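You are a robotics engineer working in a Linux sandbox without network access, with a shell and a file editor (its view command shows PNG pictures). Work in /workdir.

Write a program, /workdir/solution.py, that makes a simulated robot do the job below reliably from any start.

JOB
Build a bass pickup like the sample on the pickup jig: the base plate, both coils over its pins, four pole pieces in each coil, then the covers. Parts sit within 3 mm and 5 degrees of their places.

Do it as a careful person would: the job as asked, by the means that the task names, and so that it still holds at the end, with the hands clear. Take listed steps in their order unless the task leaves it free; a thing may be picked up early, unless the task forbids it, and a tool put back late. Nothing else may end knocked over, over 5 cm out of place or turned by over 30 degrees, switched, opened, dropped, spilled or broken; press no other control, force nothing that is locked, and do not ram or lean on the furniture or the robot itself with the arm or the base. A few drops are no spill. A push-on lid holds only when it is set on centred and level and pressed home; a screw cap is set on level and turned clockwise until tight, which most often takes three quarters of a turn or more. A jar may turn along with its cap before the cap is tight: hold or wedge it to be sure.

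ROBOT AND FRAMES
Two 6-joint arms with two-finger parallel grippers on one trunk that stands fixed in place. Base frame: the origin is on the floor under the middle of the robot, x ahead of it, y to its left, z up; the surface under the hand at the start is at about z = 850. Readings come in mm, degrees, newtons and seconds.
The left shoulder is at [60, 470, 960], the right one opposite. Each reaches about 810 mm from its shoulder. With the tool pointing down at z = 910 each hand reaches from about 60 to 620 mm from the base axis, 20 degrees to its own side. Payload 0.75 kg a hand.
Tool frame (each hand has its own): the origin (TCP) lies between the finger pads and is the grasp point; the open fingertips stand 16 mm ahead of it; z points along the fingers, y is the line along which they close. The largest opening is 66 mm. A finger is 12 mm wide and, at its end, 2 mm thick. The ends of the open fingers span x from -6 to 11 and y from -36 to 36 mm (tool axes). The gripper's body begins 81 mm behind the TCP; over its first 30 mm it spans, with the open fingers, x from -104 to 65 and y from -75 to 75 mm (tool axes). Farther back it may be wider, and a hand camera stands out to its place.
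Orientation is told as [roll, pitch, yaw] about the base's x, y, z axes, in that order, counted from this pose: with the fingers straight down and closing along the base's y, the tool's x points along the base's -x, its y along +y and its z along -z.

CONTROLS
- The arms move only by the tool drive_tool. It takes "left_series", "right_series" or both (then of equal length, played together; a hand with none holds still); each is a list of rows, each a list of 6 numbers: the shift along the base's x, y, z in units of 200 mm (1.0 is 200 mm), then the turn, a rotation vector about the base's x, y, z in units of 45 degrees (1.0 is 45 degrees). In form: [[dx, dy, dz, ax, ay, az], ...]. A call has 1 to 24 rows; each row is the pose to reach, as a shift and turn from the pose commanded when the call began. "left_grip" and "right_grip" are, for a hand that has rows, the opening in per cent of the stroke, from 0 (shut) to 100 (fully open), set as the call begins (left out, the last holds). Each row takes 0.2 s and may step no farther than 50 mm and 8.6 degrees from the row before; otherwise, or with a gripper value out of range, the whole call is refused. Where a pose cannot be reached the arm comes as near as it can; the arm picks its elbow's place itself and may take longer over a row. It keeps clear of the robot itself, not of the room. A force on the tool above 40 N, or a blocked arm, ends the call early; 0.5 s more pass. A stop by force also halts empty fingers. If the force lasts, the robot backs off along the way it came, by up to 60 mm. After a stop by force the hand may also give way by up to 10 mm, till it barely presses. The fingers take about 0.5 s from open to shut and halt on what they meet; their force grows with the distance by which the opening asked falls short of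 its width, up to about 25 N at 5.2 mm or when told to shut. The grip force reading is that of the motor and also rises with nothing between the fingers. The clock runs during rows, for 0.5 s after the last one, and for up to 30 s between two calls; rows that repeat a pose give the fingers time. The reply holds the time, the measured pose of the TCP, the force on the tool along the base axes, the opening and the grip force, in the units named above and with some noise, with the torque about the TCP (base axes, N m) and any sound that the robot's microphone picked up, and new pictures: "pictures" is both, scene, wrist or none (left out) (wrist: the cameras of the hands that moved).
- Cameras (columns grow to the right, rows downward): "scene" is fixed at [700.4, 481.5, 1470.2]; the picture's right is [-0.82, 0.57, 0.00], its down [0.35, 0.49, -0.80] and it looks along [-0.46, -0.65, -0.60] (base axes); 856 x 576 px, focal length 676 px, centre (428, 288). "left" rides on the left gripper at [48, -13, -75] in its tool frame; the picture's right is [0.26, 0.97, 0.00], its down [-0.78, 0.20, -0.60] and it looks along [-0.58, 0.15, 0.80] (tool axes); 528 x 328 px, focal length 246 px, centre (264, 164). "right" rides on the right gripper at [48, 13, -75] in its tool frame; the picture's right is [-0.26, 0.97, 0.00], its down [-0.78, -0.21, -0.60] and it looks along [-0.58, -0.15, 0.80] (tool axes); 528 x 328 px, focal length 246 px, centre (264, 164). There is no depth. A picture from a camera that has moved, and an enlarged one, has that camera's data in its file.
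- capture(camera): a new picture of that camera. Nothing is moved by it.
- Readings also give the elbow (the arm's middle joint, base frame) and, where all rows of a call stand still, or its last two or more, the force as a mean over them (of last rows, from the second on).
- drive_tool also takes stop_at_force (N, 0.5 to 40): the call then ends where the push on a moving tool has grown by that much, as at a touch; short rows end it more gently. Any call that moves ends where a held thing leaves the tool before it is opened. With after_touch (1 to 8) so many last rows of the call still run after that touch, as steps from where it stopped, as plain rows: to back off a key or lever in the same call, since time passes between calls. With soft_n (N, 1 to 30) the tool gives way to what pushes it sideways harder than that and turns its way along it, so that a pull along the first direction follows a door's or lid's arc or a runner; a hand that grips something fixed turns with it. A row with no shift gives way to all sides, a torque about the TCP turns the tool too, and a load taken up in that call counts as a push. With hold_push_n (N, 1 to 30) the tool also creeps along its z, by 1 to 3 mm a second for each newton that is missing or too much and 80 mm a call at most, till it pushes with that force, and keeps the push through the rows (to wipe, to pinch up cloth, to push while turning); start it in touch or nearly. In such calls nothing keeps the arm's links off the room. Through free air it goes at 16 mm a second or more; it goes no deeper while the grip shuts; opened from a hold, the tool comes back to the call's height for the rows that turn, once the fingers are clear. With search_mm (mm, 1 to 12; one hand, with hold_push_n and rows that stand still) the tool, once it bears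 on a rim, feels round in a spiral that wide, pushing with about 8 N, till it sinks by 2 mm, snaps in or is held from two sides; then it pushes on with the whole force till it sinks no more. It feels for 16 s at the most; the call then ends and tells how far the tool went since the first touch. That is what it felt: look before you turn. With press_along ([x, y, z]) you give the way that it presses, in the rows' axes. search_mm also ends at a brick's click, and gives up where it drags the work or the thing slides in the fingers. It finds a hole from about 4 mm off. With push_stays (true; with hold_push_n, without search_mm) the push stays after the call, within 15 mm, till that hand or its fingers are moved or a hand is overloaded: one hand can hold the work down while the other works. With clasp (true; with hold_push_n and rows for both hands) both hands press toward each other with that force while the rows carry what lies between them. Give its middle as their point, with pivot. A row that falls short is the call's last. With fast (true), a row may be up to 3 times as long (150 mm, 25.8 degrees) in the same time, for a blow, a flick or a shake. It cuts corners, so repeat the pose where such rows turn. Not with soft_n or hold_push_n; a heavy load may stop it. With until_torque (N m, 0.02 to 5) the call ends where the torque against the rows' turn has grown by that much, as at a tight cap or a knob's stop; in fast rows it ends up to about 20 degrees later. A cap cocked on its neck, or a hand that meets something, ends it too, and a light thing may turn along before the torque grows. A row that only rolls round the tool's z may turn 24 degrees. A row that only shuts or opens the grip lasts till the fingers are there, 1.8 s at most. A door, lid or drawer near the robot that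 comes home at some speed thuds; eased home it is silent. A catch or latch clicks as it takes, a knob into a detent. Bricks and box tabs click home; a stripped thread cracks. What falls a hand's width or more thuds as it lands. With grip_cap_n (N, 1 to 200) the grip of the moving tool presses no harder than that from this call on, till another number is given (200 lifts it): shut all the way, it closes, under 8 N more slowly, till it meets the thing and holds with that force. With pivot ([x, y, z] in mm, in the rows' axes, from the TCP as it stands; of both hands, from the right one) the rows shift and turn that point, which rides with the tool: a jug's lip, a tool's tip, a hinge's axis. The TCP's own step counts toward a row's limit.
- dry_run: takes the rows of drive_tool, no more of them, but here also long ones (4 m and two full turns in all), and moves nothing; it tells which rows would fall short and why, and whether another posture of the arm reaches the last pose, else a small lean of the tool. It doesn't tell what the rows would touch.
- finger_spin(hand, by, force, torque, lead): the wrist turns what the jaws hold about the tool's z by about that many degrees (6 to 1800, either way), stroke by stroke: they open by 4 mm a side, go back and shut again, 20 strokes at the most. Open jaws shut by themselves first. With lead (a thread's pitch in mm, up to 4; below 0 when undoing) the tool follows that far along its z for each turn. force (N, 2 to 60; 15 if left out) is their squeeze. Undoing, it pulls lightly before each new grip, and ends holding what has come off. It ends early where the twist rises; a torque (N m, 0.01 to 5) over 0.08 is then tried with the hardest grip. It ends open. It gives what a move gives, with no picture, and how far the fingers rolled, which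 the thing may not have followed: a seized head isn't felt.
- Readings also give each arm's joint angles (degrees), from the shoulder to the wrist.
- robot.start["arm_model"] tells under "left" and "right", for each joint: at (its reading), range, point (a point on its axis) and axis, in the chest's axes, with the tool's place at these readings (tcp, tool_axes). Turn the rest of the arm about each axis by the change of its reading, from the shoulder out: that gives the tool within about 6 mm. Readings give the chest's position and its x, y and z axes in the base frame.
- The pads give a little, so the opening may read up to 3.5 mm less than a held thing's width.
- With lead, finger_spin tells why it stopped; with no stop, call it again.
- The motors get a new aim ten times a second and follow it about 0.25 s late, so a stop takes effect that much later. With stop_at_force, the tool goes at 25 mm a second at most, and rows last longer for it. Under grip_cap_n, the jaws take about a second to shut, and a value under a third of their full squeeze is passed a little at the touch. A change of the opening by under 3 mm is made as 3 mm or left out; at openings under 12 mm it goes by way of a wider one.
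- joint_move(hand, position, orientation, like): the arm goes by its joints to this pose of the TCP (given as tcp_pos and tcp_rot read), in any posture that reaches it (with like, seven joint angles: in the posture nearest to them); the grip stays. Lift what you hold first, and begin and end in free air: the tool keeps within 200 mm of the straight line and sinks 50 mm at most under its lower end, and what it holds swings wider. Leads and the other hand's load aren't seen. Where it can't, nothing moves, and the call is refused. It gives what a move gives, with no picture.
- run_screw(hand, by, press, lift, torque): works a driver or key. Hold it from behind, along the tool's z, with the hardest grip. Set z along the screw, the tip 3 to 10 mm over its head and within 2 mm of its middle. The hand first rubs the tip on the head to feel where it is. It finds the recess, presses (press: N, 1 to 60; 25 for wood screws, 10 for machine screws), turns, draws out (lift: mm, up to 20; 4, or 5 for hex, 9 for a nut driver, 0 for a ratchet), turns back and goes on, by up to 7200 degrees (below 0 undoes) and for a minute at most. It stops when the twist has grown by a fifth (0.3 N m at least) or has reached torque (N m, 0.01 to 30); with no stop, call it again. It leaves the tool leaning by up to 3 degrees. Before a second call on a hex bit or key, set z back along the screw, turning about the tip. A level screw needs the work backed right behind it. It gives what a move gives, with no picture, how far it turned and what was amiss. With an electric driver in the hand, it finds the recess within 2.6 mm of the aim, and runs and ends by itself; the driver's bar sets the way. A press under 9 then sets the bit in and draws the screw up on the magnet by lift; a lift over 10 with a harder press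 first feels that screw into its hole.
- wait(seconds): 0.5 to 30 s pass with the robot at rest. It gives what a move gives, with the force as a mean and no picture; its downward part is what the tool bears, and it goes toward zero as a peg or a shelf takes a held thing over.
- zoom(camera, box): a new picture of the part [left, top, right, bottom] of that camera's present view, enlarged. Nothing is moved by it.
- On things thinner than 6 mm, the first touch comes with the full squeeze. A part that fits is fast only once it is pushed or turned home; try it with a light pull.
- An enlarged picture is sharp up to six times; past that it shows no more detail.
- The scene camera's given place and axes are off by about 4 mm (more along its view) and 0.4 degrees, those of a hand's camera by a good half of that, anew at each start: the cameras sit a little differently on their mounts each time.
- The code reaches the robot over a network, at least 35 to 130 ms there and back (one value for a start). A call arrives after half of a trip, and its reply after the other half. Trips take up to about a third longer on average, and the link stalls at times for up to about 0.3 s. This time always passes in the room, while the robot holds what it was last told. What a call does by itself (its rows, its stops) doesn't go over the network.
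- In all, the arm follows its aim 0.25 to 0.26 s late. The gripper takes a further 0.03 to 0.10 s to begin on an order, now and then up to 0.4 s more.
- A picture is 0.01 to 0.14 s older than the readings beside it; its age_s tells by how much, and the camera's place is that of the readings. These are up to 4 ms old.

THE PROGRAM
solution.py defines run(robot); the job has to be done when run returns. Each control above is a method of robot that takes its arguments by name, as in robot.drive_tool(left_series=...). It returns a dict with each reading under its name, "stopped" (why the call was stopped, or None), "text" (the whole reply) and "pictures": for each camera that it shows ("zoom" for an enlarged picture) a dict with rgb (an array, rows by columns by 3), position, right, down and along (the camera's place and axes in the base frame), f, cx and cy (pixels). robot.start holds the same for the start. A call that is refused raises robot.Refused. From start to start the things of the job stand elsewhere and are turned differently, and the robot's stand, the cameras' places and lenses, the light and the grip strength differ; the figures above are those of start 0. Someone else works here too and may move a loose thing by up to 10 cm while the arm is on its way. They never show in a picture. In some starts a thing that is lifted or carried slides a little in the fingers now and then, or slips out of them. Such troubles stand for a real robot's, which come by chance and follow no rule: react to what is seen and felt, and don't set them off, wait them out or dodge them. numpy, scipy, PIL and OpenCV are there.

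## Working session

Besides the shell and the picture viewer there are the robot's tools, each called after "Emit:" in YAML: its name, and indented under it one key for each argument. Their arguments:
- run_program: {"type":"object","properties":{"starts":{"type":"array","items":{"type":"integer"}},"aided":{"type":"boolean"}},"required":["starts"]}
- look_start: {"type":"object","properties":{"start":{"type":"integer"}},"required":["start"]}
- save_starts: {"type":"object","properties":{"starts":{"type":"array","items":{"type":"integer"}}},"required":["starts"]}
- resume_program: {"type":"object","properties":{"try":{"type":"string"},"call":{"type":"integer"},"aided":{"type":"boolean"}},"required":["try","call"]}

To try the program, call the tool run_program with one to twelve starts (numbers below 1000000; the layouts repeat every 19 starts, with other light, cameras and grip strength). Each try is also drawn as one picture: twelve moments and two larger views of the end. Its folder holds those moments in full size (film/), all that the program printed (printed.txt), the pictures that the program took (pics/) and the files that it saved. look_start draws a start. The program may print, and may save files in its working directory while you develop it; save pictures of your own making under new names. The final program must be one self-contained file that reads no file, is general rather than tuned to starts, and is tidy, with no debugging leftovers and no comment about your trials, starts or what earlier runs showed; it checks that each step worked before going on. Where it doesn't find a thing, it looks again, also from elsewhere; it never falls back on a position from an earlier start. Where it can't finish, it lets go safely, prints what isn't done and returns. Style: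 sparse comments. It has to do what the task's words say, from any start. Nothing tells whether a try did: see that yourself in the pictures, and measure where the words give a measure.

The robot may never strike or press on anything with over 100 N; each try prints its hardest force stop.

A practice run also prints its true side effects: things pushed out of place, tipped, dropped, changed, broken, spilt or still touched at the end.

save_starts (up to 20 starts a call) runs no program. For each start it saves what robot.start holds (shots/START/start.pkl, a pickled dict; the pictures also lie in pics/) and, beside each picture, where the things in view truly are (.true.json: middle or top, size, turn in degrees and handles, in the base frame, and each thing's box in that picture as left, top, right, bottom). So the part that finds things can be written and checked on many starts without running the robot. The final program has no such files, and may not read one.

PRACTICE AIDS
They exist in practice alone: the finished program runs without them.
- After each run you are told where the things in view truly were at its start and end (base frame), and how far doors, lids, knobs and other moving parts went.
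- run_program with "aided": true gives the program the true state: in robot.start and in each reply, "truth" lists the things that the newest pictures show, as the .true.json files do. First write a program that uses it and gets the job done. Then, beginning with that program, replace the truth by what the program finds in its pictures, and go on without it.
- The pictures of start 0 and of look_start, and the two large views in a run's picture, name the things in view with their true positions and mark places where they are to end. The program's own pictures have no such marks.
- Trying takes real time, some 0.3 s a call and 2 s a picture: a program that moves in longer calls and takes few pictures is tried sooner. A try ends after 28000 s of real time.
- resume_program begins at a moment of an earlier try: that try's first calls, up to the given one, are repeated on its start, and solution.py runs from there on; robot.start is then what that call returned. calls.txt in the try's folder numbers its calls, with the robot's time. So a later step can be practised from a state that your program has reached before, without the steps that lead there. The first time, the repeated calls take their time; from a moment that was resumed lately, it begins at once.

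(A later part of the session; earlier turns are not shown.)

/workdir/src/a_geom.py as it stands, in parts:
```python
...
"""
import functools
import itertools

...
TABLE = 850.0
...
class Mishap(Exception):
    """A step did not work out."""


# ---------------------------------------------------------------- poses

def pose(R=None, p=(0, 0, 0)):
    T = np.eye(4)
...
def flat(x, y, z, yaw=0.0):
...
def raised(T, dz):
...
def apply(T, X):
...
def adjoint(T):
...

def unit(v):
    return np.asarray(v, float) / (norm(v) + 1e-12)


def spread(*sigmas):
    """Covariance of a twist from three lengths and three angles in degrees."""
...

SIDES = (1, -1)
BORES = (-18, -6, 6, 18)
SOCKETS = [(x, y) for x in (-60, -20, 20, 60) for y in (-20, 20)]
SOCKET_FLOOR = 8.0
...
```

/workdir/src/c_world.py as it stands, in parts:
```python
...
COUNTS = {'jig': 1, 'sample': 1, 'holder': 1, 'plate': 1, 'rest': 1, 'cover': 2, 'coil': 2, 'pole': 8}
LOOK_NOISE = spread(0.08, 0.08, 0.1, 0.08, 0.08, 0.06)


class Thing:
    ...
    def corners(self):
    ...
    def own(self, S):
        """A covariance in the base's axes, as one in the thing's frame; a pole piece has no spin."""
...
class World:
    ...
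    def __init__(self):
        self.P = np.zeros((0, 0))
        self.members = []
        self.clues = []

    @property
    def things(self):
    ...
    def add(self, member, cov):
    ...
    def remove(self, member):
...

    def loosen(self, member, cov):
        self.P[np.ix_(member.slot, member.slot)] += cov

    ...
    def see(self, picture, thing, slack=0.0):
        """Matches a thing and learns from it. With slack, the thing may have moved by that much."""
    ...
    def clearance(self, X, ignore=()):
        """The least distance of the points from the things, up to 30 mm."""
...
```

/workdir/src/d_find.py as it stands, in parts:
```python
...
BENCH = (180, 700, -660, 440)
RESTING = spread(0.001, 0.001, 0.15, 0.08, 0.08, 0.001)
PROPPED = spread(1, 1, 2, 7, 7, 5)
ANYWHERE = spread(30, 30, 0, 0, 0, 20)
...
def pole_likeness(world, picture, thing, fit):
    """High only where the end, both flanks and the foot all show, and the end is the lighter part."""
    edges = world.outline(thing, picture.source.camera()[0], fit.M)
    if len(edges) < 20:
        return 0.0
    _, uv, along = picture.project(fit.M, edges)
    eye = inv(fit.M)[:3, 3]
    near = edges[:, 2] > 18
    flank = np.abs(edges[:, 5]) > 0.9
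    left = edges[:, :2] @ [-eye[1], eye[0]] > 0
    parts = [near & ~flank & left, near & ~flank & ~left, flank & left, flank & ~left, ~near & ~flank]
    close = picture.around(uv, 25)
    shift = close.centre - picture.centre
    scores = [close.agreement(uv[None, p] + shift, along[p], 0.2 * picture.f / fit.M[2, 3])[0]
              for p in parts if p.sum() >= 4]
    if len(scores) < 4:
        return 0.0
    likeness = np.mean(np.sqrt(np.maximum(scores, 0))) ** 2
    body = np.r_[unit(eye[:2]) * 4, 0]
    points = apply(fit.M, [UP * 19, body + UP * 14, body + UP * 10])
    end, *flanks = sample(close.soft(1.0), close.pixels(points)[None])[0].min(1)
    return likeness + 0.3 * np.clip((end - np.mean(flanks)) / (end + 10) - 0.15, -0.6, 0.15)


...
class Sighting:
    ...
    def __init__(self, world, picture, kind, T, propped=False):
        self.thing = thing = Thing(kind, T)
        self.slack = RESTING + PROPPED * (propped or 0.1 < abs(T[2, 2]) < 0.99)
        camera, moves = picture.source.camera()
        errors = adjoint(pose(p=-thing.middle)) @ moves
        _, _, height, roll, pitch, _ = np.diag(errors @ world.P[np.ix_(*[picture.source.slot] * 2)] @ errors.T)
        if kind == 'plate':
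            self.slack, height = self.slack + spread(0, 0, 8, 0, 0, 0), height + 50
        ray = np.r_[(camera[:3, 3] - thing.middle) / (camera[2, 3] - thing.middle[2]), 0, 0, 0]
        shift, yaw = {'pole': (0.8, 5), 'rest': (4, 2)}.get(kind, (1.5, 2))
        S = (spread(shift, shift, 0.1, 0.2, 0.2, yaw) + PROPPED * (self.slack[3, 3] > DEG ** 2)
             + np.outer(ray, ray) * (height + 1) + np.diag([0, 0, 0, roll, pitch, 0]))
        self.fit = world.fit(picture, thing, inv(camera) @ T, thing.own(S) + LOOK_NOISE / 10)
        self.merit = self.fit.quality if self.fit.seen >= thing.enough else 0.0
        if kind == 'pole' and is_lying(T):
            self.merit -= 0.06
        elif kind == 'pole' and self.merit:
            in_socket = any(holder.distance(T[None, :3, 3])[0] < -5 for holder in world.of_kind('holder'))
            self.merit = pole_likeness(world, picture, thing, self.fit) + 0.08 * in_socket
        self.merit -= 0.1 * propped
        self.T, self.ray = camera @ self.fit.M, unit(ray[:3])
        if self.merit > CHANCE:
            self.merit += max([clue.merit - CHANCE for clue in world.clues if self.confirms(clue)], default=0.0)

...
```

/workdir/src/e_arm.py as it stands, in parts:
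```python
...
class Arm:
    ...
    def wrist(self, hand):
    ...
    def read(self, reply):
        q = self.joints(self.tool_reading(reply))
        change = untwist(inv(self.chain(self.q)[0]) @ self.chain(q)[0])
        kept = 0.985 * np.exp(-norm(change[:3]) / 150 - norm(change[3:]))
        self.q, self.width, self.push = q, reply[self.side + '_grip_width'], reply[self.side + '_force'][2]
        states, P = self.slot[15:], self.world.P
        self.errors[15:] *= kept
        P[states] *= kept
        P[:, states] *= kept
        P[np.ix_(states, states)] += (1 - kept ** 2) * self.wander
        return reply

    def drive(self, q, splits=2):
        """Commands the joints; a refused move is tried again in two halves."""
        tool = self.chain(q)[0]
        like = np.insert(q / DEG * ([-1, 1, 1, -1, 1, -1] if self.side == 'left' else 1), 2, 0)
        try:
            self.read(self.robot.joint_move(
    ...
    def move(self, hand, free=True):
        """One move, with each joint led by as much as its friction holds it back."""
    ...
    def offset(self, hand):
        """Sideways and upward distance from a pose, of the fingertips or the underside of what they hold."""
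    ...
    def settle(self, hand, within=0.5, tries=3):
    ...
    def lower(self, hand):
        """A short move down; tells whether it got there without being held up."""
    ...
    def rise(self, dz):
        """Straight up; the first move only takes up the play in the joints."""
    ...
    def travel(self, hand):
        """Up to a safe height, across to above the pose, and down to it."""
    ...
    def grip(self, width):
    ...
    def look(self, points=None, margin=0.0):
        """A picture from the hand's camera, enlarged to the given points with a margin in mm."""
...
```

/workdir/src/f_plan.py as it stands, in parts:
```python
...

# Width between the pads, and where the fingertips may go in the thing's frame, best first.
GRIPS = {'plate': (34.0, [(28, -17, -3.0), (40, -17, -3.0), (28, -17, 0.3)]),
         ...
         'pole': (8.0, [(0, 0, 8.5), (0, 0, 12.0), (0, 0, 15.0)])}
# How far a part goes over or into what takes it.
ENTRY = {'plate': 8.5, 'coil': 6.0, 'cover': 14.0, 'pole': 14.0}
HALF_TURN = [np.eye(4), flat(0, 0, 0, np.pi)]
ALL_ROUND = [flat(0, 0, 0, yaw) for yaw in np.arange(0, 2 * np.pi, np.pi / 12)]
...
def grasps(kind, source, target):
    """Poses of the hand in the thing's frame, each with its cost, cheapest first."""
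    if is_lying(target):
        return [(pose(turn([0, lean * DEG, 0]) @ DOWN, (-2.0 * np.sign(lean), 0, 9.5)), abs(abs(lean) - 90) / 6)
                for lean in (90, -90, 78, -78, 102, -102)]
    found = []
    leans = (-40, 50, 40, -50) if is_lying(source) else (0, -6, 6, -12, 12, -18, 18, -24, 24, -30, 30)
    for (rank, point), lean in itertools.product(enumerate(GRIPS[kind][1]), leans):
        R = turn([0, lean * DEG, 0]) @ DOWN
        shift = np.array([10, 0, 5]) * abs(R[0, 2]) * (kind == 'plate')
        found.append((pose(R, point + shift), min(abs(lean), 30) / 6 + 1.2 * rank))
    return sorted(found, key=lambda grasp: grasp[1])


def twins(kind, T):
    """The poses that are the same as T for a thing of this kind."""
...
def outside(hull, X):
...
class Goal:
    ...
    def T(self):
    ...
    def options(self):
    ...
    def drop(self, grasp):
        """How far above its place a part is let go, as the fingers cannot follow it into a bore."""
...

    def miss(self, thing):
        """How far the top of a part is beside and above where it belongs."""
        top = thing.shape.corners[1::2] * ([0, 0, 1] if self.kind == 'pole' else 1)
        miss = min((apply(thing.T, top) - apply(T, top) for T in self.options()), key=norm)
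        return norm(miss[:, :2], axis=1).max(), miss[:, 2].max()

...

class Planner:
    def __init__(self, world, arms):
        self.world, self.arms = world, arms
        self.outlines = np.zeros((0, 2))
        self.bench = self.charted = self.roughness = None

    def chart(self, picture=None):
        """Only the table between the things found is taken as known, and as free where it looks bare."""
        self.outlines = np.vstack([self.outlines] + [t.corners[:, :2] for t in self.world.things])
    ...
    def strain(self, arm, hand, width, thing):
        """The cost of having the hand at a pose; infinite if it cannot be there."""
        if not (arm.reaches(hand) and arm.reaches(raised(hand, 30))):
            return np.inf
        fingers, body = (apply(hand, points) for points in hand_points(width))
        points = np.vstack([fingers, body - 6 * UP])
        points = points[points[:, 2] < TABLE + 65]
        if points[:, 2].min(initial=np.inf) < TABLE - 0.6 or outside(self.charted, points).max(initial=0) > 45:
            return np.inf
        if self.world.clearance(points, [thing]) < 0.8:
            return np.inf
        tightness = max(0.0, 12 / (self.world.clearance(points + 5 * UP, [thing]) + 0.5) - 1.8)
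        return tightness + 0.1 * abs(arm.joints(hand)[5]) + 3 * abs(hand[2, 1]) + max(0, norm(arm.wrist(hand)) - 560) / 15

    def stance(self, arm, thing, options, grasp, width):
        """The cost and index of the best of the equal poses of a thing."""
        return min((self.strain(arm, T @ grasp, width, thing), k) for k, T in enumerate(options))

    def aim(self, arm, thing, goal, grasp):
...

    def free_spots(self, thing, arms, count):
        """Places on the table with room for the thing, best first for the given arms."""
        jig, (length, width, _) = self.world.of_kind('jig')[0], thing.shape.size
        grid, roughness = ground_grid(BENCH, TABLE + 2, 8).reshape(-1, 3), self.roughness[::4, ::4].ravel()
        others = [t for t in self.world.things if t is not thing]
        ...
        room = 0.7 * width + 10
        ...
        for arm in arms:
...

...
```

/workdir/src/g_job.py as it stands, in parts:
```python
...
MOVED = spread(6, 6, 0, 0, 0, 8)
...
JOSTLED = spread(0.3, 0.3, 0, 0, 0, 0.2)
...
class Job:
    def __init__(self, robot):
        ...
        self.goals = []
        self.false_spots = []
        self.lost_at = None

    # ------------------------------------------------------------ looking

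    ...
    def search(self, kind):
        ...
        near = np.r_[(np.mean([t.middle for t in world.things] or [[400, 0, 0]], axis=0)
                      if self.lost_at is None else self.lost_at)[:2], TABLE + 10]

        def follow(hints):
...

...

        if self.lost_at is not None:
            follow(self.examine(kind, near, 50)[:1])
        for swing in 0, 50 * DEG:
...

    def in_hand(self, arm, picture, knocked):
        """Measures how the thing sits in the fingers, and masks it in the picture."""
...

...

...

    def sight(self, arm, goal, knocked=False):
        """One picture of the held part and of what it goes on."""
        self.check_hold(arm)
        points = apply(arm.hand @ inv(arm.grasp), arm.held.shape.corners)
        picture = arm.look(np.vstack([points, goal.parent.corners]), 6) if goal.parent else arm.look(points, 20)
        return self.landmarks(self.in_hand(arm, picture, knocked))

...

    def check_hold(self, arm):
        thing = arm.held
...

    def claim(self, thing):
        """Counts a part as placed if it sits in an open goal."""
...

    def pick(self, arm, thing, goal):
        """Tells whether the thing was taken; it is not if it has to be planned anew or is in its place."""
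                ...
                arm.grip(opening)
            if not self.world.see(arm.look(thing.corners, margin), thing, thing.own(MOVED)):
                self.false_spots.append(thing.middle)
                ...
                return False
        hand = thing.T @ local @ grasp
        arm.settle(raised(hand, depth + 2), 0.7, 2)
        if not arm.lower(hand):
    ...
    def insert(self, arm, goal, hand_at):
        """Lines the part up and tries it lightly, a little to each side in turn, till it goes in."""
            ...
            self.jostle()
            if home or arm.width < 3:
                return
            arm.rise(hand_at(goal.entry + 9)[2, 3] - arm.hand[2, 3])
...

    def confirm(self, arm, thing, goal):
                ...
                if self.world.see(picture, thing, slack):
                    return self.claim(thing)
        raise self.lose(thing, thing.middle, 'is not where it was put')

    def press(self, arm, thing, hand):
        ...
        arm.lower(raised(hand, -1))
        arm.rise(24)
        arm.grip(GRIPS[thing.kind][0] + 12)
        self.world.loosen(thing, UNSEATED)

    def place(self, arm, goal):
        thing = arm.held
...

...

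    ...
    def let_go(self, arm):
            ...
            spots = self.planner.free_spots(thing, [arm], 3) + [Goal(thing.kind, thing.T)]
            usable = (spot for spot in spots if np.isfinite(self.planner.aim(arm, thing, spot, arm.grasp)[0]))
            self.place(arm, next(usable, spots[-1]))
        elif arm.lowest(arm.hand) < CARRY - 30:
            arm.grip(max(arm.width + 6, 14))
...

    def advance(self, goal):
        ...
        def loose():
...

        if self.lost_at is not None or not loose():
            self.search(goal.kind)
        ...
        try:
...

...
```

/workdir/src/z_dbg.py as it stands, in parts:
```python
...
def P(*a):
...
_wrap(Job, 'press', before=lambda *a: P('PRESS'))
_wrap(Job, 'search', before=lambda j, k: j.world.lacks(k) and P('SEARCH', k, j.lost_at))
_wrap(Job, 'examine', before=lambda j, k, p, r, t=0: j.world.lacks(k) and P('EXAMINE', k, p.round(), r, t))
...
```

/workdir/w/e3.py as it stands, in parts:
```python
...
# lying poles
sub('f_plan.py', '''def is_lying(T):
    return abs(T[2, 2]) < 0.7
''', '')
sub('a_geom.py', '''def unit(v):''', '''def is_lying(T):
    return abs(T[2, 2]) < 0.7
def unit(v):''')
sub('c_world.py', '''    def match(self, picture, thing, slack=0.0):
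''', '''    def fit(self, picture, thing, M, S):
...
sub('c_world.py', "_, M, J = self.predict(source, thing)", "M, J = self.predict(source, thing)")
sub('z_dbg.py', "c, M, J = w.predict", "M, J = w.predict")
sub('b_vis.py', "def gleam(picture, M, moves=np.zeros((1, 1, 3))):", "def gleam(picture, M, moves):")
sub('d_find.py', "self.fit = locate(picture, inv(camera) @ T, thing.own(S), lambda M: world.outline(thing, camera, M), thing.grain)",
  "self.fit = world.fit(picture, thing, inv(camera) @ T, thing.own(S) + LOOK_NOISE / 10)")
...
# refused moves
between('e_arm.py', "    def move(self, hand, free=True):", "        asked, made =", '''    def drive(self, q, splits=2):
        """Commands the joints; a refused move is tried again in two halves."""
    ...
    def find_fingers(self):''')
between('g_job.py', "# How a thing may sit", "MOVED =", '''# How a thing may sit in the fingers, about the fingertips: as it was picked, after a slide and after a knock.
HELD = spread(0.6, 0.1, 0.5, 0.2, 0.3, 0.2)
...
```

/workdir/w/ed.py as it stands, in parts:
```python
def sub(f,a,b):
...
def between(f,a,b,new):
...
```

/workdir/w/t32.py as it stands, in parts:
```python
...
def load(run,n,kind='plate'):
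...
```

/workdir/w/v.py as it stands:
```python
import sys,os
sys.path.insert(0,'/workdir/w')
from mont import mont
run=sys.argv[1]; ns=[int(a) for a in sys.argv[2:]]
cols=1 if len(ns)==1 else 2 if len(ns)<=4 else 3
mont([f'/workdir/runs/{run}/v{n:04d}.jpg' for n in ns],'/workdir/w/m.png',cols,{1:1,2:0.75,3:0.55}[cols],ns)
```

```bash
cd /workdir; awk -F'[][ ]' '$2>=70 && $2<=76' runs/013_start26/trace.txt | cut -c1-170; awk -F'[][ ]' '$2>=130 && $2<=196' runs/013_start26/trace.txt | cut -c1-170
```

```text
[70 102s]       move r [ 353.2 -121.2  878.3] miss [0.  0.5 0.8] off 0.5 F [0.0, 1.2, -3.5] w 41.3
[71 103s]       move r [ 353.2 -121.2  890.3] miss [0.3 0.3 0.9] off 0.4 F [0.3, 0.9, -3.7] w 41.3
[73 104s]    match jig q 0.62 n 53 chi 1 [ 0.2 -0.1 -0.1] [-0.  -0.1  0. ]
[73 104s]    match plate q 0.56 n 82 chi 0 [ 0.3 -0.5 -0.1] [ 0.  -0.   0.1]
[73 104s] PLACED plate [ 0.64 -0.02]
[73 104s] ROUTE coil [ 270.4 -322.   850. ] yaw 120.1 tilt 0.0 cost 0.2 right goal [ 352.5 -120.5  873. ] yaw 89.9 tilt 0.1
[74 105s]       move r [ 353.2 -121.3  918.1] miss [0.1 0.6 1.1] off 0.6 F [-0.2, 0.1, -2.7] w 41.3
[75 107s]       move r [ 270.4 -322.   918. ] miss [1.2 0.3 1.3] off 1.2 F [3.5, 2.5, 0.8] w 41.3
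[76 108s]       move r [ 270.4 -322.   900. ] miss [-0.   0.9  0.5] off 0.9 F [0.3, 0.5, 2.4] w 41.3
[130 159s]     grip r 36.0 -> 36.0
[132 160s]    match coil q 0.66 n 146 chi 3 [ 0.5  0.3 -0.4] [ 0.   0.1 -0. ]
[133 161s]       move r [ 295.4 -410.5  873. ] miss [-0.2  0.8  0.3] off 0.8 F [1.4, -0.4, 2.2] w 36.0
[135 162s]    match coil q 0.67 n 146 chi 1 [-0.1  0.   0.1] [-0.   0.1 -0.1]
[136 163s]       move r [ 295.4 -410.5  866. ] miss [-0.1  0.4  0.1] off 0.4 F [0.2, 0.9, 1.4] w 36.0
[137 164s]       move r [ 295.4 -410.5  855. ] miss [0.4 0.2 0. ] off 0.5 F [0.2, 0.8, 2.2] w 36.0
[138 165s]     grip r 0 -> 23.5
[139 166s]       move r [ 295.6 -410.3  855. ] miss [0.4 0.1 0.3] off 0.5 F [0.5, 0.6, -4.3] w 23.5
[140 167s]       move r [ 295.6 -410.3  866.4] miss [0.1 0.1 0.4] off 0.2 F [0.6, 0.7, -4.5] w 23.5
[141 168s]       move r [ 295.6 -410.3  880.4] miss [ 0.7  0.3 -0.5] off 0.8 F [0.3, 0.0, -4.8] w 23.5
[141 168s] picked [0.2 0.  4.4] yaw -179.9 tilt 0.0
[142 169s]       move r [ 296.3 -410.   922.5] miss [-0.1  0.4 -0.5] off 0.4 F [0.4, 0.0, -3.6] w 23.5
[143 170s]       move r [ 318.6 -180.1  922.5] miss [-1.   0.8 -0.4] off 1.3 F [-3.6, -4.1, -1.5] w 23.5
[144 171s]       move r [ 318.6 -180.1  899.4] miss [ 0.8 -0.3  0.5] off 0.9 F [0.7, 1.3, 1.0] w 23.5
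[146 172s]    in hand q 0.58 0.58 0.59 n 146 change [0.1 0.1 0.3] [-0.1  0.2 -0. ] wide [-0.7  0.6 -0.1]
[146 172s]    match jig q 0.68 n 66 chi 4 [-0.4 -0.5  0.6] [-0.1 -0.  -0. ]
[146 172s]    match plate q 0.61 n 40 chi 0 [-0.  -0.1 -0.1] [ 0.  0. -0.]
[146 172s]    match coil q 0.67 n 65 chi 2 [ 0.   0.2 -0.1] [-0.1  0.   0. ]
[147 173s]       move r [ 318.7 -180.   890.7] miss [-0.4 -0.3 -0.6] off 0.5 F [0.5, 0.5, 2.2] w 23.5
[148 174s]       move r [ 318.7 -180.   886.7] miss [-0.2 -0.4 -0.3] off 0.5 F [0.6, 0.8, 0.9] w 23.5
[150 175s]    in hand q 0.56 0.56 0.57 n 146 change [0.1 0.  0.2] [-0.   0.1  0. ] wide [-0.6  0.5 -0. ]
[150 175s]    match jig q 0.68 n 55 chi 1 [-0.1 -0.1  0.1] [-0. -0.  0.]
[150 175s]    match plate q 0.52 n 40 chi 0 [-0.  -0.1 -0. ] [0. 0. 0.]
[150 175s]    match coil q 0.66 n 64 chi 1 [-0.   0.1 -0.1] [-0.1  0.   0. ]
[151 176s]       move r [ 318.8 -180.   886.1] miss [0.2 0.3 0.1] off 0.4 F [0.6, 0.4, -0.9] w 23.5
[152 177s]       move r [ 318.8 -180.   880.6] miss [1.1 1.  3.1] off 1.6 F [1.4, 0.4, 13.6] w 23.5
[153 178s]       move r [ 318.8 -180.   880.6] miss [1.2 1.  3.1] off 1.6 F [-0.2, -0.9, 11.5] w 23.5
[153 178s]     BLOCKED [1.6 3.1] 11.5
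[154 179s]       move r [ 319.9 -179.1  884.3] miss [ 0.2 -0.3  0.1] off 0.3 F [0.3, 0.7, -4.8] w 23.5
[155 180s]       move r [ 319.9 -179.1  892.6] miss [ 0.4 -0.3 -0.7] off 0.5 F [0.2, 0.7, -3.8] w 23.5
[156 180s]       move r [ 318.8 -180.   890.6] miss [-1.1 -0.4 -0.2] off 1.2 F [0.9, 0.7, 1.2] w 23.5
[157 181s]       move r [ 318.8 -180.   886.6] miss [ 0.2 -0.5 -0.6] off 0.6 F [1.6, 0.2, 2.3] w 23.5
[158 182s]       move r [ 318.8 -180.   886.6] miss [-0.8  0.3 -0.4] off 0.8 F [0.7, 0.4, -3.8] w 23.5
[160 183s]    in hand q 0.57 0.57 0.57 n 146 change [0.  0.1 0.3] [-0.1 -0.1  0. ] wide [-0.8 -0.   0. ]
[160 183s]    match jig q 0.67 n 55 chi 1 [-0.1 -0.   0.3] [-0. -0.  0.]
[160 183s]    match plate q 0.51 n 39 chi 0 [-0.  0. -0.] [-0.  0.  0.]
[160 183s]    match coil q 0.66 n 64 chi 0 [-0.   0.2 -0. ] [-0.  0.  0.]
[161 184s]       move r [ 318.8 -180.1  886.2] miss [ 0.5 -0.2 -0.1] off 0.5 F [4.2, 3.9, -1.7] w 23.5
[162 185s]       move r [ 318.8 -180.1  886.2] miss [-0.1  0.2  0.3] off 0.2 F [-2.9, -5.0, -0.9] w 23.5
[163 186s]       move r [ 318.8 -180.1  880.7] miss [0.9 1.3 2.7] off 1.7 F [0.5, 1.2, 9.1] w 23.5
[164 187s]       move r [ 318.8 -180.1  880.7] miss [0.9 1.3 2.6] off 1.7 F [-1.2, 0.3, 10.4] w 23.5
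[164 187s]     BLOCKED [1.7 2.6] 10.4
[165 188s]       move r [ 319.7 -178.9  883.9] miss [0.1 0.3 0.3] off 0.3 F [0.4, 0.5, -4.7] w 23.5
[166 188s]       move r [ 319.7 -178.9  892.7] miss [-0.1 -0.3 -0.3] off 0.4 F [0.7, 0.2, -4.5] w 23.5
[167 189s]       move r [ 318.8 -179.2  890.7] miss [ 0.5 -0.4  0.5] off 0.6 F [0.6, 0.5, 1.5] w 23.5
[168 190s]       move r [ 318.8 -179.2  886.7] miss [ 0.8  0.1 -0.3] off 0.8 F [0.3, 0.8, 1.6] w 23.5
[169 191s]       move r [ 318.8 -179.2  886.7] miss [-0.2 -0.2 -0.4] off 0.3 F [-2.4, -3.2, -1.3] w 23.5
[171 192s]    in hand q 0.57 0.57 0.57 n 146 change [-0.   0.1  0.4] [-0.1 -0.2 -0.1] wide [-0.8 -0.5 -0. ]
[171 192s]    match jig q 0.67 n 54 chi 1 [-0.1 -0.1  0.3] [-0. -0.  0.]
[171 192s]    match plate q 0.59 n 37 chi 3 [-0.   0.4 -0.1] [-0.  -0.  -0.3]
[171 192s]    match coil q 0.66 n 63 chi 0 [-0.1 -0.  -0. ] [-0.  0.  0.]
[172 193s]       move r [ 318.3 -179.2  886.3] miss [ 0.5  0.3 -0. ] off 0.6 F [4.4, 5.3, -1.6] w 23.5
[173 194s]       move r [ 318.3 -179.2  886.3] miss [0.6 0.3 0.4] off 0.7 F [3.2, 4.6, -2.1] w 23.5
[174 195s]       move r [ 318.3 -179.2  886.3] miss [-0.3 -0.8 -0.2] off 0.9 F [-0.4, -1.7, 1.4] w 23.5
[175 195s]       move r [ 318.3 -179.2  886.3] miss [0.8 0.3 0.7] off 0.9 F [-2.2, -3.6, -1.3] w 23.5
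[176 196s]       move r [ 318.3 -179.2  880.8] miss [1.1 1.4 2.9] off 1.9 F [0.5, -0.6, 13.0] w 23.5
[177 197s]       move r [ 318.3 -179.2  880.8] miss [1.2 1.5 2.9] off 2.0 F [-0.6, -0.3, 10.6] w 23.5
[177 197s]     BLOCKED [2.  2.9] 10.6
[178 198s]       move r [ 319.5 -177.7  884.3] miss [-0.2 -0.1  0.1] off 0.2 F [0.7, 0.3, -4.5] w 23.5
[179 199s]       move r [ 319.5 -177.7  892.8] miss [ 0.1  0.1 -0.2] off 0.1 F [0.8, 0.6, -3.8] w 23.5
[180 200s]       move r [ 318.3 -181.   890.8] miss [0.6 0.4 0.1] off 0.7 F [4.1, 6.0, -0.9] w 23.5
[181 200s]       move r [ 318.3 -181.   886.8] miss [ 0.  -0.3 -0.3] off 0.4 F [1.3, 0.1, 0.5] w 23.5
[183 201s]    in hand q 0.55 0.55 0.55 n 146 change [0.  0.1 0.3] [-0.1 -0.2  0. ] wide [-0.8 -0.5  0. ]
[183 201s]    match jig q 0.67 n 55 chi 0 [-0.1 -0.  -0. ] [-0. -0. -0.]
[183 201s]    match plate q 0.55 n 44 chi 1 [ 0.2  0.1 -0.1] [-0.   0.  -0.1]
[183 201s]    match coil q 0.65 n 64 chi 0 [-0.1  0.1 -0. ] [-0.  0. -0.]
[184 203s]       move r [ 318.2 -180.7  886.1] miss [-0.8 -0.2 -0.7] off 0.9 F [1.4, 0.9, -3.7] w 23.5
[185 203s]       move r [ 318.2 -180.7  886.1] miss [-0.5 -0.1  0.1] off 0.6 F [2.3, 2.6, -3.5] w 23.5
[186 204s]       move r [ 318.2 -180.7  886.1] miss [ 0.7  0.1 -0.1] off 0.8 F [-1.5, -0.6, 0.0] w 23.5
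[187 205s]       move r [ 318.2 -180.7  886.1] miss [ 0.6 -0.   0. ] off 0.6 F [-2.0, -2.1, -2.5] w 23.5
[188 206s]       move r [ 318.2 -180.7  880.6] miss [-0.1  0.2 -0.1] off 0.3 F [0.3, 1.1, 1.7] w 23.5
[189 207s]       move r [ 318.2 -180.7  877.2] miss [0.1 0.3 0.7] off 0.4 F [-0.3, 0.5, 4.7] w 23.5
[190 208s]       move r [ 318.2 -180.5  877.7] miss [0.3 0.4 0.2] off 0.5 F [0.5, 0.8, 2.1] w 23.5
[191 209s]     grip r 31.0 -> 31.5
[192 210s]       move r [ 318.6 -180.2  878.4] miss [0.1 0.4 0.5] off 0.4 F [1.6, 0.9, -4.0] w 31.5
[193 210s]       move r [ 318.6 -180.2  889.8] miss [-0.   0.4  0.6] off 0.4 F [-0.1, 0.5, -2.8] w 31.5
[194 211s]       move r [ 318.6 -180.2  901.8] miss [-0.   0.1  0.5] off 0.1 F [0.3, 0.4, -3.3] w 31.5
[196 212s]    match jig q 0.61 n 81 chi 1 [-0.  -0.2  0.1] [-0.   0.  -0.1]
[196 212s]    match plate q 0.56 n 70 chi 1 [-0.  -0.1 -0.2] [-0.  -0.   0.2]
[196 212s]    match coil q 0.67 n 105 chi 0 [ 0.2  0.  -0. ] [-0.  0.  0.]
[196 212s]    match coil q 0.65 n 146 chi 1 [ 0.  -0.2  0. ] [0.  0.  0.3]
[196 212s] PLACED coil [0.21 0.06]
[196 212s] ROUTE pole [406.8   3.8 857.9] yaw 90.0 tilt 0.0 cost 2.1 right goal [ 352.4 -138.   873. ] yaw 89.9 tilt 0.0
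```

```bash
cd /workdir; python3 - <<'E'
import pickle,numpy as np
L=pickle.load(open('runs/013_start30/log.pkl','rb'))
for i in list(range(228,246)):
    n,k,r=L[i]
    print(i,n,np.round(k.get('like',[0]),1).tolist(),r.get('right_joint angles'),r.get('right_tcp_pos'),r.get('right_tcp_rot'),r.get('right_torque'),r.get('stopped'))
print(L[0][2]['arm_model']['right']['range'])
E
python3 w/v.py 013_start30 218 232 242 249; grep known runs/013_start30/trace.txt | cut -c1-100
```

```text
228 joint_move [56.2, 42.3, 0.0, 51.2, -1.0, 40.4, -3.7] [56.3, 44.5, 0.0, 52.5, -0.4, 40.1, -4.4] [442.1, 100.5, 949.7] [-4.6, -42.8, 62.6] [0.16, 0.02, -0.02] None
229 joint_move [44.9, -3.1, 0.0, 118.0, -3.5, 37.7, 3.5] [45.0, -1.7, 0.0, 117.9, -3.5, 37.9, 3.6] [353.0, -187.1, 949.9] [-1.8, -26.0, 44.1] [0.09, -0.02, -0.03] None
230 joint_move [44.8, 3.4, 0.0, 123.0, -2.9, 27.3, 2.9] [44.9, 3.5, 0.0, 123.1, -3.5, 27.6, 3.4] [351.5, -187.3, 897.8] [-1.5, -26.0, 44.6] [-0.13, 0.06, -0.02] None
231 wait [0] [44.9, 3.5, 0.0, 123.2, -3.5, 27.5, 3.5] [351.2, -187.6, 897.0] [-1.4, -26.0, 44.5] [-0.08, 0.07, 0.0] None
232 zoom [0] None None None None None
233 joint_move [45.9, -0.1, 0.0, 136.9, -26.5, 0.4, 26.3] [45.7, 1.0, 0.0, 136.7, -19.7, 1.2, 19.2] [339.1, -185.8, 886.9] [-0.8, -41.3, 46.3] [-0.1, 0.07, -0.04] None
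234 joint_move [45.8, 1.8, 0.0, 137.2, -43.2, -0.7, 43.0] [45.7, 1.3, 0.0, 137.0, -18.9, -0.6, 18.8] [338.8, -182.9, 886.7] [0.2, -42.3, 45.7] [0.0, -0.03, -0.04] None
235 joint_move [45.7, 1.8, 0.0, 137.2, -43.0, -0.7, 42.8] [45.7, 1.3, 0.0, 137.0, -18.9, -0.6, 18.8] [338.8, -182.8, 886.5] [0.2, -42.3, 45.8] [0.05, 0.05, 0.0] None
236 joint_move [45.7, 1.2, 0.0, 136.7, 161.0, 0.8, -161.0] [45.9, 1.4, 0.0, 136.9, -20.8, -0.5, 21.1] [338.5, -182.2, 886.3] [0.5, -42.1, 45.4] [-0.07, 0.08, -0.05] None
237 drive_tool [0] [45.8, 1.4, 0.0, 137.0, -20.8, -0.6, 20.8] [338.8, -182.4, 886.1] [0.2, -42.2, 45.7] [-0.06, 0.07, -0.06] None
238 joint_move [45.8, 0.2, 0.0, 136.1, 169.5, 0.1, -169.4] [45.7, 1.4, 0.0, 136.6, -21.0, 0.4, 20.9] [339.8, -184.0, 886.2] [-0.2, -41.6, 45.8] [0.05, -0.03, 0.05] None
239 joint_move [46.0, -1.7, 0.0, 135.2, 79.4, -2.0, -79.2] [45.2, -0.7, 0.0, 135.5, -22.2, 0.7, 21.7] [348.9, -180.7, 906.8] [-0.8, -44.5, 45.9] [0.03, 0.0, -0.04] None
240 joint_move [46.0, -3.6, 0.0, 134.4, 2.4, 1.3, -2.2] [46.0, -2.4, 0.0, 135.0, -18.7, 1.6, 18.6] [346.8, -175.4, 920.2] [-0.5, -45.9, 46.1] [0.02, -0.01, 0.01] None
241 wait [0] [46.0, -2.5, 0.0, 135.0, -17.7, 1.5, 17.8] [346.9, -175.0, 920.9] [-0.2, -46.1, 45.7] [-0.14, 0.07, 0.01] None
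242 zoom [0] None None None None None
243 joint_move [46.0, -6.2, 0.0, 132.6, -9.8, 5.6, 10.0] [46.2, -5.1, 0.0, 133.4, -11.6, 5.6, 11.7] [348.2, -175.4, 939.6] [-0.9, -46.2, 45.9] [0.09, -0.09, 0.03] None
244 joint_move [45.6, 2.9, 0.0, 112.6, -6.3, 39.7, 6.3] [45.7, 3.0, 0.0, 113.6, -6.2, 39.4, 6.3] [366.8, -175.2, 940.7] [-3.3, -24.4, 44.1] [0.12, -0.05, 0.01] None
245 joint_move [45.2, 13.6, 0.0, 95.8, -4.0, 68.0, 3.9] [45.3, 13.9, 0.0, 96.4, -3.8, 68.0, 3.7] [362.3, -181.8, 933.6] [-3.4, -1.9, 43.0] [0.09, -0.01, 0.03] None
[[-175.0, 175.0], [-104.0, 70.0], [0.0, 0.0], [2.0, 178.0], [-175.0, 175.0], [-105.0, 126.0], [-175.0, 175.0]]
[53 72s] known jig [332.5 -50.9 850.1] yaw 90.0 tilt 0.0
[53 72s] known sample [458.3 -50.5 850. ] yaw -90.0 tilt 0.0
[53 72s] known holder [429.  152.9 850. ] yaw 93.6 tilt 0.0
[53 72s] known plate [330.6 174.  863.4] yaw 95.7 tilt 0.1
[53 72s] known rest [330.3 174.  850. ] yaw 95.7 tilt 0.1
[53 72s] known cover [ 391.1 -249.4  850. ] yaw 53.8 tilt 0.0
[53 72s] known cover [ 516.  -208.2  850. ] yaw 171.8 tilt 0.0
[53 72s] known coil [ 263. -266.  850.] yaw 109.1 tilt 0.0
[53 72s] known coil [ 251.4 -124.1  850. ] yaw 38.2 tilt 0.0
[53 72s] known pole [348.3 337.5 850. ] yaw 0.0 tilt 0.0
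[53 72s] known pole [375.4 305.7 850. ] yaw 0.0 tilt 0.0
[53 72s] known pole [428.5 337.4 850. ] yaw 0.0 tilt 0.0
[53 72s] known pole [259.2 167.1 850. ] yaw 0.0 tilt 0.0
[53 72s] known pole [457.7 266.2 850. ] yaw 0.0 tilt 0.0
[53 72s] known pole [313.2 285.6 850. ] yaw 0.0 tilt 0.0
[53 72s] known pole [414.2  96.  858.5] yaw -58.1 tilt 14.6
[53 72s] known pole [454.7  98.5 860.1] yaw -87.1 tilt 16.0
```

View /workdir/w/m.png

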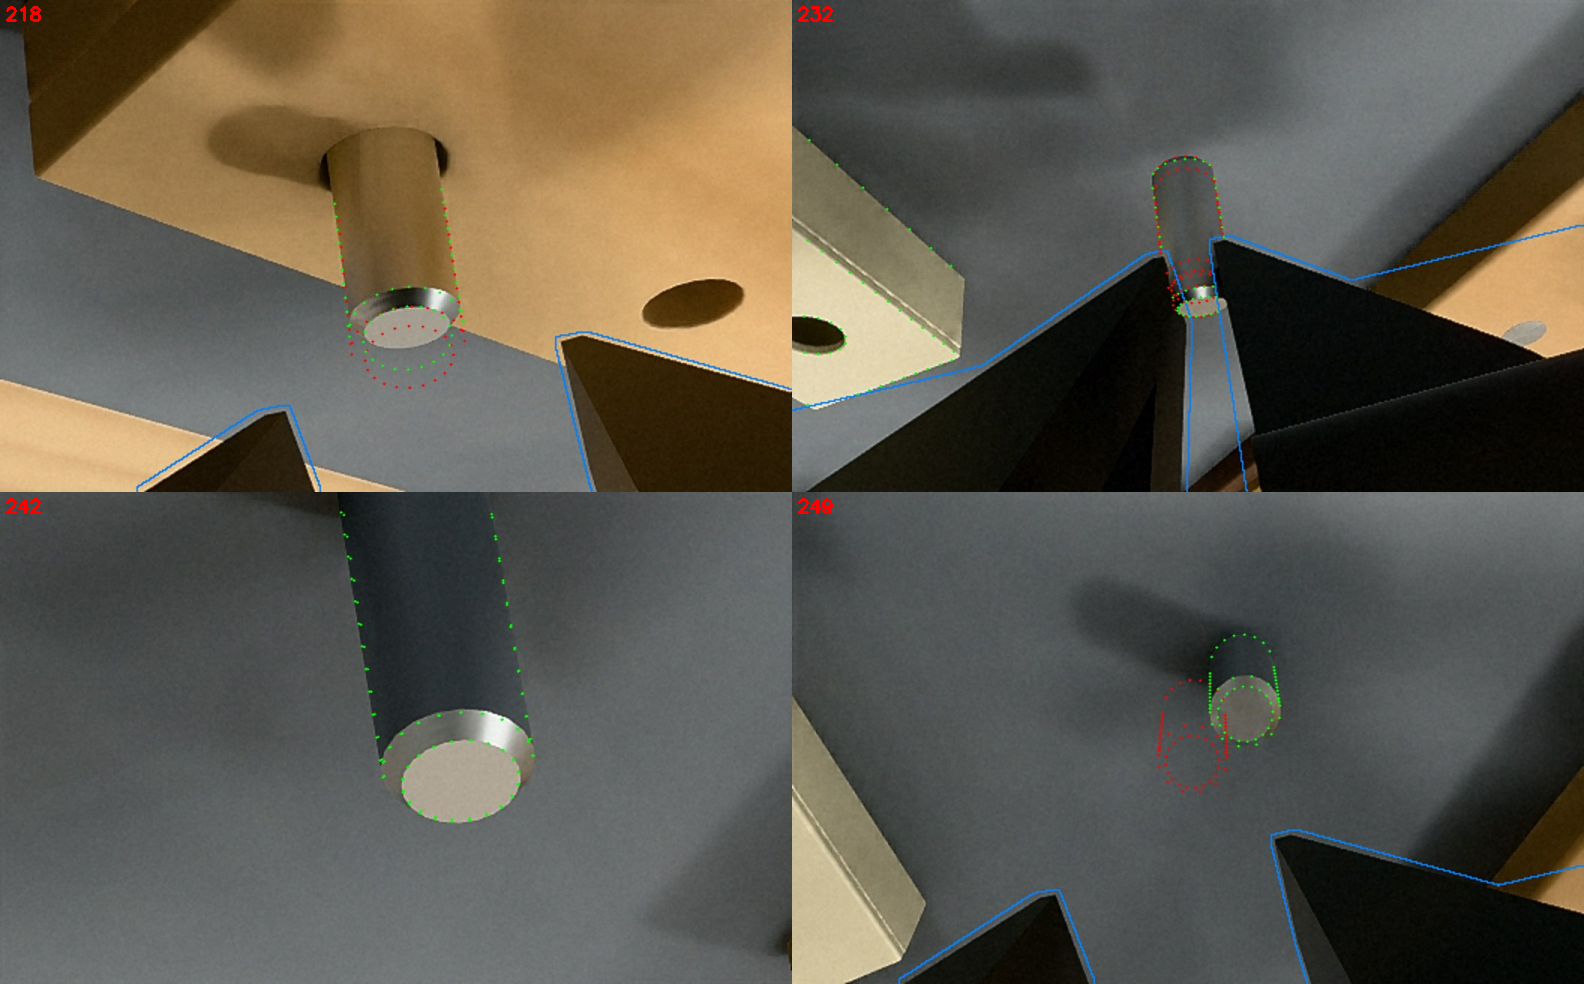

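```bash
cd /workdir/w; cp -r ../src ../src_013; cat > e4.py <<'E'
from ed import *
sub('a_geom.py','''    """A step did not work out."""
''','''    """A step did not work out."""


class Loss(Mishap):
    """A part is not where it should be."""
''')
sub('a_geom.py','import functools\n','import contextlib\nimport functools\n')
sub('a_geom.py','''SIDES = (1, -1)
''','''SIDES = (1, -1)
WIDTHS = {'plate': 34.0, 'coil': 24.0, 'cover': 30.0, 'pole': 8.0}
''')
sub('d_find.py','RESTING = spread(0.001, 0.001, 0.15, 0.08, 0.08, 0.001)\n','')
sub('c_world.py','LOOK_NOISE = spread(0.08, 0.08, 0.1, 0.08, 0.08, 0.06)\n','LOOK_NOISE = spread(0.08, 0.08, 0.1, 0.08, 0.08, 0.06)\nRESTING = spread(0.001, 0.001, 0.15, 0.08, 0.08, 0.001)\n')
sub('c_world.py','''        self.clues = []
''','''        self.clues = []
        self.lost_at = None
''')
sub('c_world.py','''    def loosen(self, member, cov):
''','''    def put(self, thing, T, play, base=None):
        """Enters a thing anew, as resting at a pose; on a base, it shares the base's errors."""
        self.remove(thing)
        thing.T = T
        self.add(thing, thing.own(RESTING + play))
        if base:
            link = np.eye(len(self.P))
            link[np.ix_(thing.slot, base.slot)] = adjoint(inv(T) @ base.T)
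            self.P = link @ self.P @ link.T

    def lose(self, thing, point, why):
        self.remove(thing)
        self.clues.clear()
        self.lost_at = point
        return Loss(f'the {thing.kind} {why}')

    def loosen(self, member, cov):
''')
sub('e_arm.py','''        P[np.ix_(states, states)] += (1 - kept ** 2) * self.wander
        return reply
''','''        P[np.ix_(states, states)] += (1 - kept ** 2) * self.wander
        self.check_hold()

    def check_hold(self):
        if self.held and not -4 < self.width - WIDTHS[self.held.kind] < 2:
            thing, self.held = self.held, None
            raise self.world.lose(thing, self.hand[:3, 3], 'is not in the fingers')
''')
# planner
between('f_plan.py','# Width between the pads','# How far a part goes',"""# Where the fingertips may go in the thing's frame, best first.
GRIPS = {'plate': [(28, -17, -3.0), (40, -17, -3.0), (28, -17, 0.3)],
         'coil': [(0, 0, 5.0), (0, 0, 9.0)],
         'cover': [(0, 0, 6.5), (0, 0, 11.0)],
         'pole': [(0, 0, 8.5), (0, 0, 12.0), (0, 0, 15.0)]}
""")
sub('f_plan.py',"HALF_TURN = [","# The cost of a pose in which the hand would just brush something; it is never planned.\nBRUSHING = 50.0\nHALF_TURN = [")
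sub('f_plan.py','enumerate(GRIPS[kind][1])','enumerate(GRIPS[kind])')
between('f_plan.py','    def miss(self, thing):','class Planner','''    def nearest(self, thing):
        return max(self.options(), key=lambda T: T[:3, 0] @ thing.T[:3, 0])

    def miss(self, thing):
        """How far the top of a part is beside and above where it belongs; a tilt counts as far as it lifts the part."""
        top = thing.shape.corners[1::2] * ([0, 0, 1] if self.kind == 'pole' else 1)
        miss = apply(thing.T, top) - apply(self.nearest(thing), top)
        return norm(miss[:, :2], axis=1).max(), min(miss[:, 2].max(), 2 * miss[:, 2].mean())

    def holds(self, thing):
        aside, above = self.miss(thing)
        return aside < 2.5 and -6 < above < 2.2


''')
between('f_plan.py','        if points[:, 2].min(initial=np.inf) < TABLE - 0.6','        tightness =','''        gap = min(self.world.clearance(points, [thing]) - 0.8, points[:, 2].min(initial=np.inf) - TABLE + 0.6,
                  45 - outside(self.charted, points).max(initial=0))
        if gap < 0:
            return BRUSHING - gap if gap > -2 else np.inf
''')
between('f_plan.py','    def stance(self','    def free_spots','''    def aims(self, arm, thing, goal, grasp):
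        """The cost of putting the held thing into each of the goal's equal poses."""
        hands = [raised(T @ grasp, goal.drop(grasp)) for T in goal.options()]
        return [self.strain(arm, hand, WIDTHS[thing.kind] + 6, thing)
                + max(0, norm(arm.wrist(hand)) - 540) / 12 * bool(goal.parent) for hand in hands]

    def plan(self, arm, thing, goal, T):
        """Cost, grasp, pose meant and opening for the best way to take the thing from T to the goal."""
        best, bound, sources = (np.inf, None, None, None), BRUSHING, twins(thing.kind, T)
        if max(norm((place[:3, 3] - arm.shoulder)[:2]) for place in (T, goal.T)) > 780:
            return best
        for grasp, cost in grasps(thing.kind, T, goal.T):
            cost *= 1.0 if goal.parent else 0.4
            for opening, penalty in (WIDTHS[thing.kind] + 12, 0), (WIDTHS[thing.kind] + 6, 1.5):
                if cost + penalty < bound:
                    strains = [self.strain(arm, source @ grasp, opening, thing) for source in sources]
                    total = cost + penalty + min(strains)
                    if total < bound:
                        total += min(self.aims(arm, thing, goal, grasp))
                    if total < bound:
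                        best, bound = (total, grasp, sources[np.argmin(strains)], opening), total
        return best

''')
# job
sub('g_job.py','''        self.false_spots = []
        self.lost_at = None
''','''        self.false_spots = []
''')
sub('g_job.py','''                      if self.lost_at is None else self.lost_at)[:2], TABLE + 10]''','''                      if world.lost_at is None else world.lost_at)[:2], TABLE + 10]''')
sub('g_job.py','''        if self.lost_at is not None:
            follow(''','''        if world.lost_at is not None:
            follow(''')
between('g_job.py','''        self.lost_at = None

    def lose(''','    def in_hand','''        world.lost_at = None

''')
sub('g_job.py','''        self.check_hold(arm)
        points = apply''','''        points = apply''')
between('g_job.py','    def check_hold(self, arm):','    def pick(','''    def claim(self, thing, picture):
        """Counts a part as placed if it sits in an open goal, and measures it anew as lying level there."""
        for goal in self.goals:
            if goal.part is None and goal.kind == thing.kind and not thing.placed and goal.holds(thing):
                goal.part, thing.placed = thing, True
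                self.world.put(thing, goal.nearest(thing), 2 * JOSTLED, goal.parent)
                self.world.see(picture, thing)
        return thing.placed

''')
between('g_job.py','''            if not self.world.see(arm.look(thing.corners, margin)''','''        hand = thing.T @ local @ grasp
''','''            picture = arm.look(thing.corners, margin)
            if not self.world.see(picture, thing, thing.own(PROPPED if is_leaning(thing.T) else MOVED)):
                self.false_spots.append(thing.middle)
                raise self.world.lose(thing, thing.middle, 'is not where it was')
            if self.claim(thing, picture):
                return False
            shifted = norm(thing.corners - before, axis=1).max() > 3
            if shifted and self.planner.strain(arm, thing.T @ local @ grasp, opening, thing) > BRUSHING:
                return False
''')
sub('g_job.py','''        self.check_hold(arm)
        arm.rise(26)
        self.check_hold(arm)
''','''        arm.check_hold()
        arm.rise(26)
''')
sub('g_job.py',"            if home or arm.width < 3:\n","            if home:\n")
sub('g_job.py','''                    return self.claim(thing)
        raise self.lose(''','''                    return self.claim(thing, picture)
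        raise self.world.lose(''')
sub('g_job.py',"arm.grip(GRIPS[thing.kind][0] + 12)","arm.grip(WIDTHS[thing.kind] + 12)")
between('g_job.py','    def place(self, arm, goal):','        arm.rise(24)\n        if not self.confirm','''    def approach(self, arm, goal):
        """Brings the held part over its goal and looks at both; tells which way round it is to go."""
        for back, height in (0, 16), (30, 16), (0, 45):
            costs = self.planner.aims(arm, arm.held, goal, arm.grasp)
            if np.isinf(min(costs)):
                raise Mishap(f'the {goal.kind} cannot be put there as it is held')
            way = np.argmin(costs)
            hand = raised(goal.options()[way] @ arm.grasp, goal.entry + height)
            arm.travel(pose(p=back * unit(hand[:3, 0] * [1, 1, 0])) @ hand)
            seen = self.sight(arm, goal) or goal.parent is None
            if seen and np.isfinite(self.planner.aims(arm, arm.held, goal, arm.grasp)[way]):
                return way
        raise Mishap(f'the place for the {goal.kind} is not to be seen')

    def place(self, arm, goal):
        thing = arm.held
        way = self.approach(arm, goal)
        local = inv(goal.T) @ goal.options()[way]

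        def hand_at(height, shift=(0, 0)):
            return raised(goal.T @ flat(*shift, 0) @ local @ arm.grasp, height)

        # A part that leaves the fingers this late may well be in its place; the look afterwards tells.
        with contextlib.suppress(Loss):
            if arm.offset(hand_at(0))[0] > 6:
                arm.travel(hand_at(goal.entry + 16))
            if goal.parent:
                self.insert(arm, goal, hand_at)
            else:
                arm.settle(hand_at(4), 1.0, 2)
                arm.lower(hand_at(-1.2))
            arm.move(raised(arm.hand, -0.2), free=False)
        arm.held = None
        arm.grip(WIDTHS[goal.kind] + 7)
        self.world.put(thing, goal.T @ local, 2 * JOSTLED if goal.parent else MOVED / 16, goal.parent)
''')
sub('g_job.py','''            usable = (spot for spot in spots if np.isfinite(self.planner.aim(arm, thing, spot, arm.grasp)[0]))
            self.place(arm, next(usable, spots[-1]))
''','''            self.place(arm, min(spots, key=lambda spot: min(self.planner.aims(arm, thing, spot, arm.grasp)) // BRUSHING))
''')
sub('g_job.py',"if self.lost_at is not None or not loose():","if self.world.lost_at is not None or not loose():")
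sub('a_geom.py','''def unit(v):''','''def is_leaning(T):
    return 0.1 < abs(T[2, 2]) < 0.99


def unit(v):''')
sub('d_find.py',"(propped or 0.1 < abs(T[2, 2]) < 0.99)","(propped or is_leaning(T))")
sub('z_dbg.py',"j.lost_at","j.world.lost_at")
E
python3 e4.py && grep -n 'GRIPS\|\.aim(\|stance(\|self\.lose\|self\.lost_at\|check_hold\|\.read(' ../src/*.py
```

```text
../src/a_geom.py:128:        inner = [self.distance(self.rows[:, :3] + sideways * [s, s, 1]) < 0 for s in (1, -1)]
../src/a_geom.py:132:    def distance(self, X):
../src/a_geom.py:153:    def distance(self, X):
../src/c_world.py:38:    def distance(self, X):
../src/c_world.py:39:        return self.shape.distance((X - self.T[:3, 3]) @ self.T[:3, :3])
../src/c_world.py:49:        self.lost_at = None
../src/c_world.py:53:        return [m for m in self.members if isinstance(m, Thing)]
../src/c_world.py:89:        self.lost_at = point
../src/c_world.py:163:        return min([30.0] + [t.distance(X).min() for t in near])
../src/d_find.py:45:    inside = np.any([np.zeros(len(feet), bool)] + [t.distance(feet) < 0 for t in world.things if t.kind != 'pole'], axis=0)
../src/d_find.py:114:            in_socket = any(holder.distance(T[None, :3, 3])[0] < -5 for holder in world.of_kind('holder'))
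../src/e_arm.py:138:        self.check_hold()
../src/e_arm.py:140:    def check_hold(self):
../src/e_arm.py:150:            self.read(self.robot.joint_move(
../src/e_arm.py:232:        self.read(self.robot.drive_tool(**orders))
../src/e_arm.py:237:        self.read(self.robot.wait(seconds=0.5))
../src/f_plan.py:6:GRIPS = {'plate': [(28, -17, -3.0), (40, -17, -3.0), (28, -17, 0.3)],
../src/f_plan.py:26:    for (rank, point), lean in itertools.product(enumerate(GRIPS[kind]), leans):
../src/f_plan.py:141:        gap = np.min([[t.distance(X) for t in others] + [8 - outside(self.bench, X)]
../src/g_job.py:182:        arm.check_hold()
../src/g_job.py:374:        for kind in GRIPS:
../src/z_dbg.py:32:    f = getattr(cls, name) if isinstance(cls, type) else cls[name]
../src/z_dbg.py:38:    if isinstance(cls, type): setattr(cls, name, g)
```

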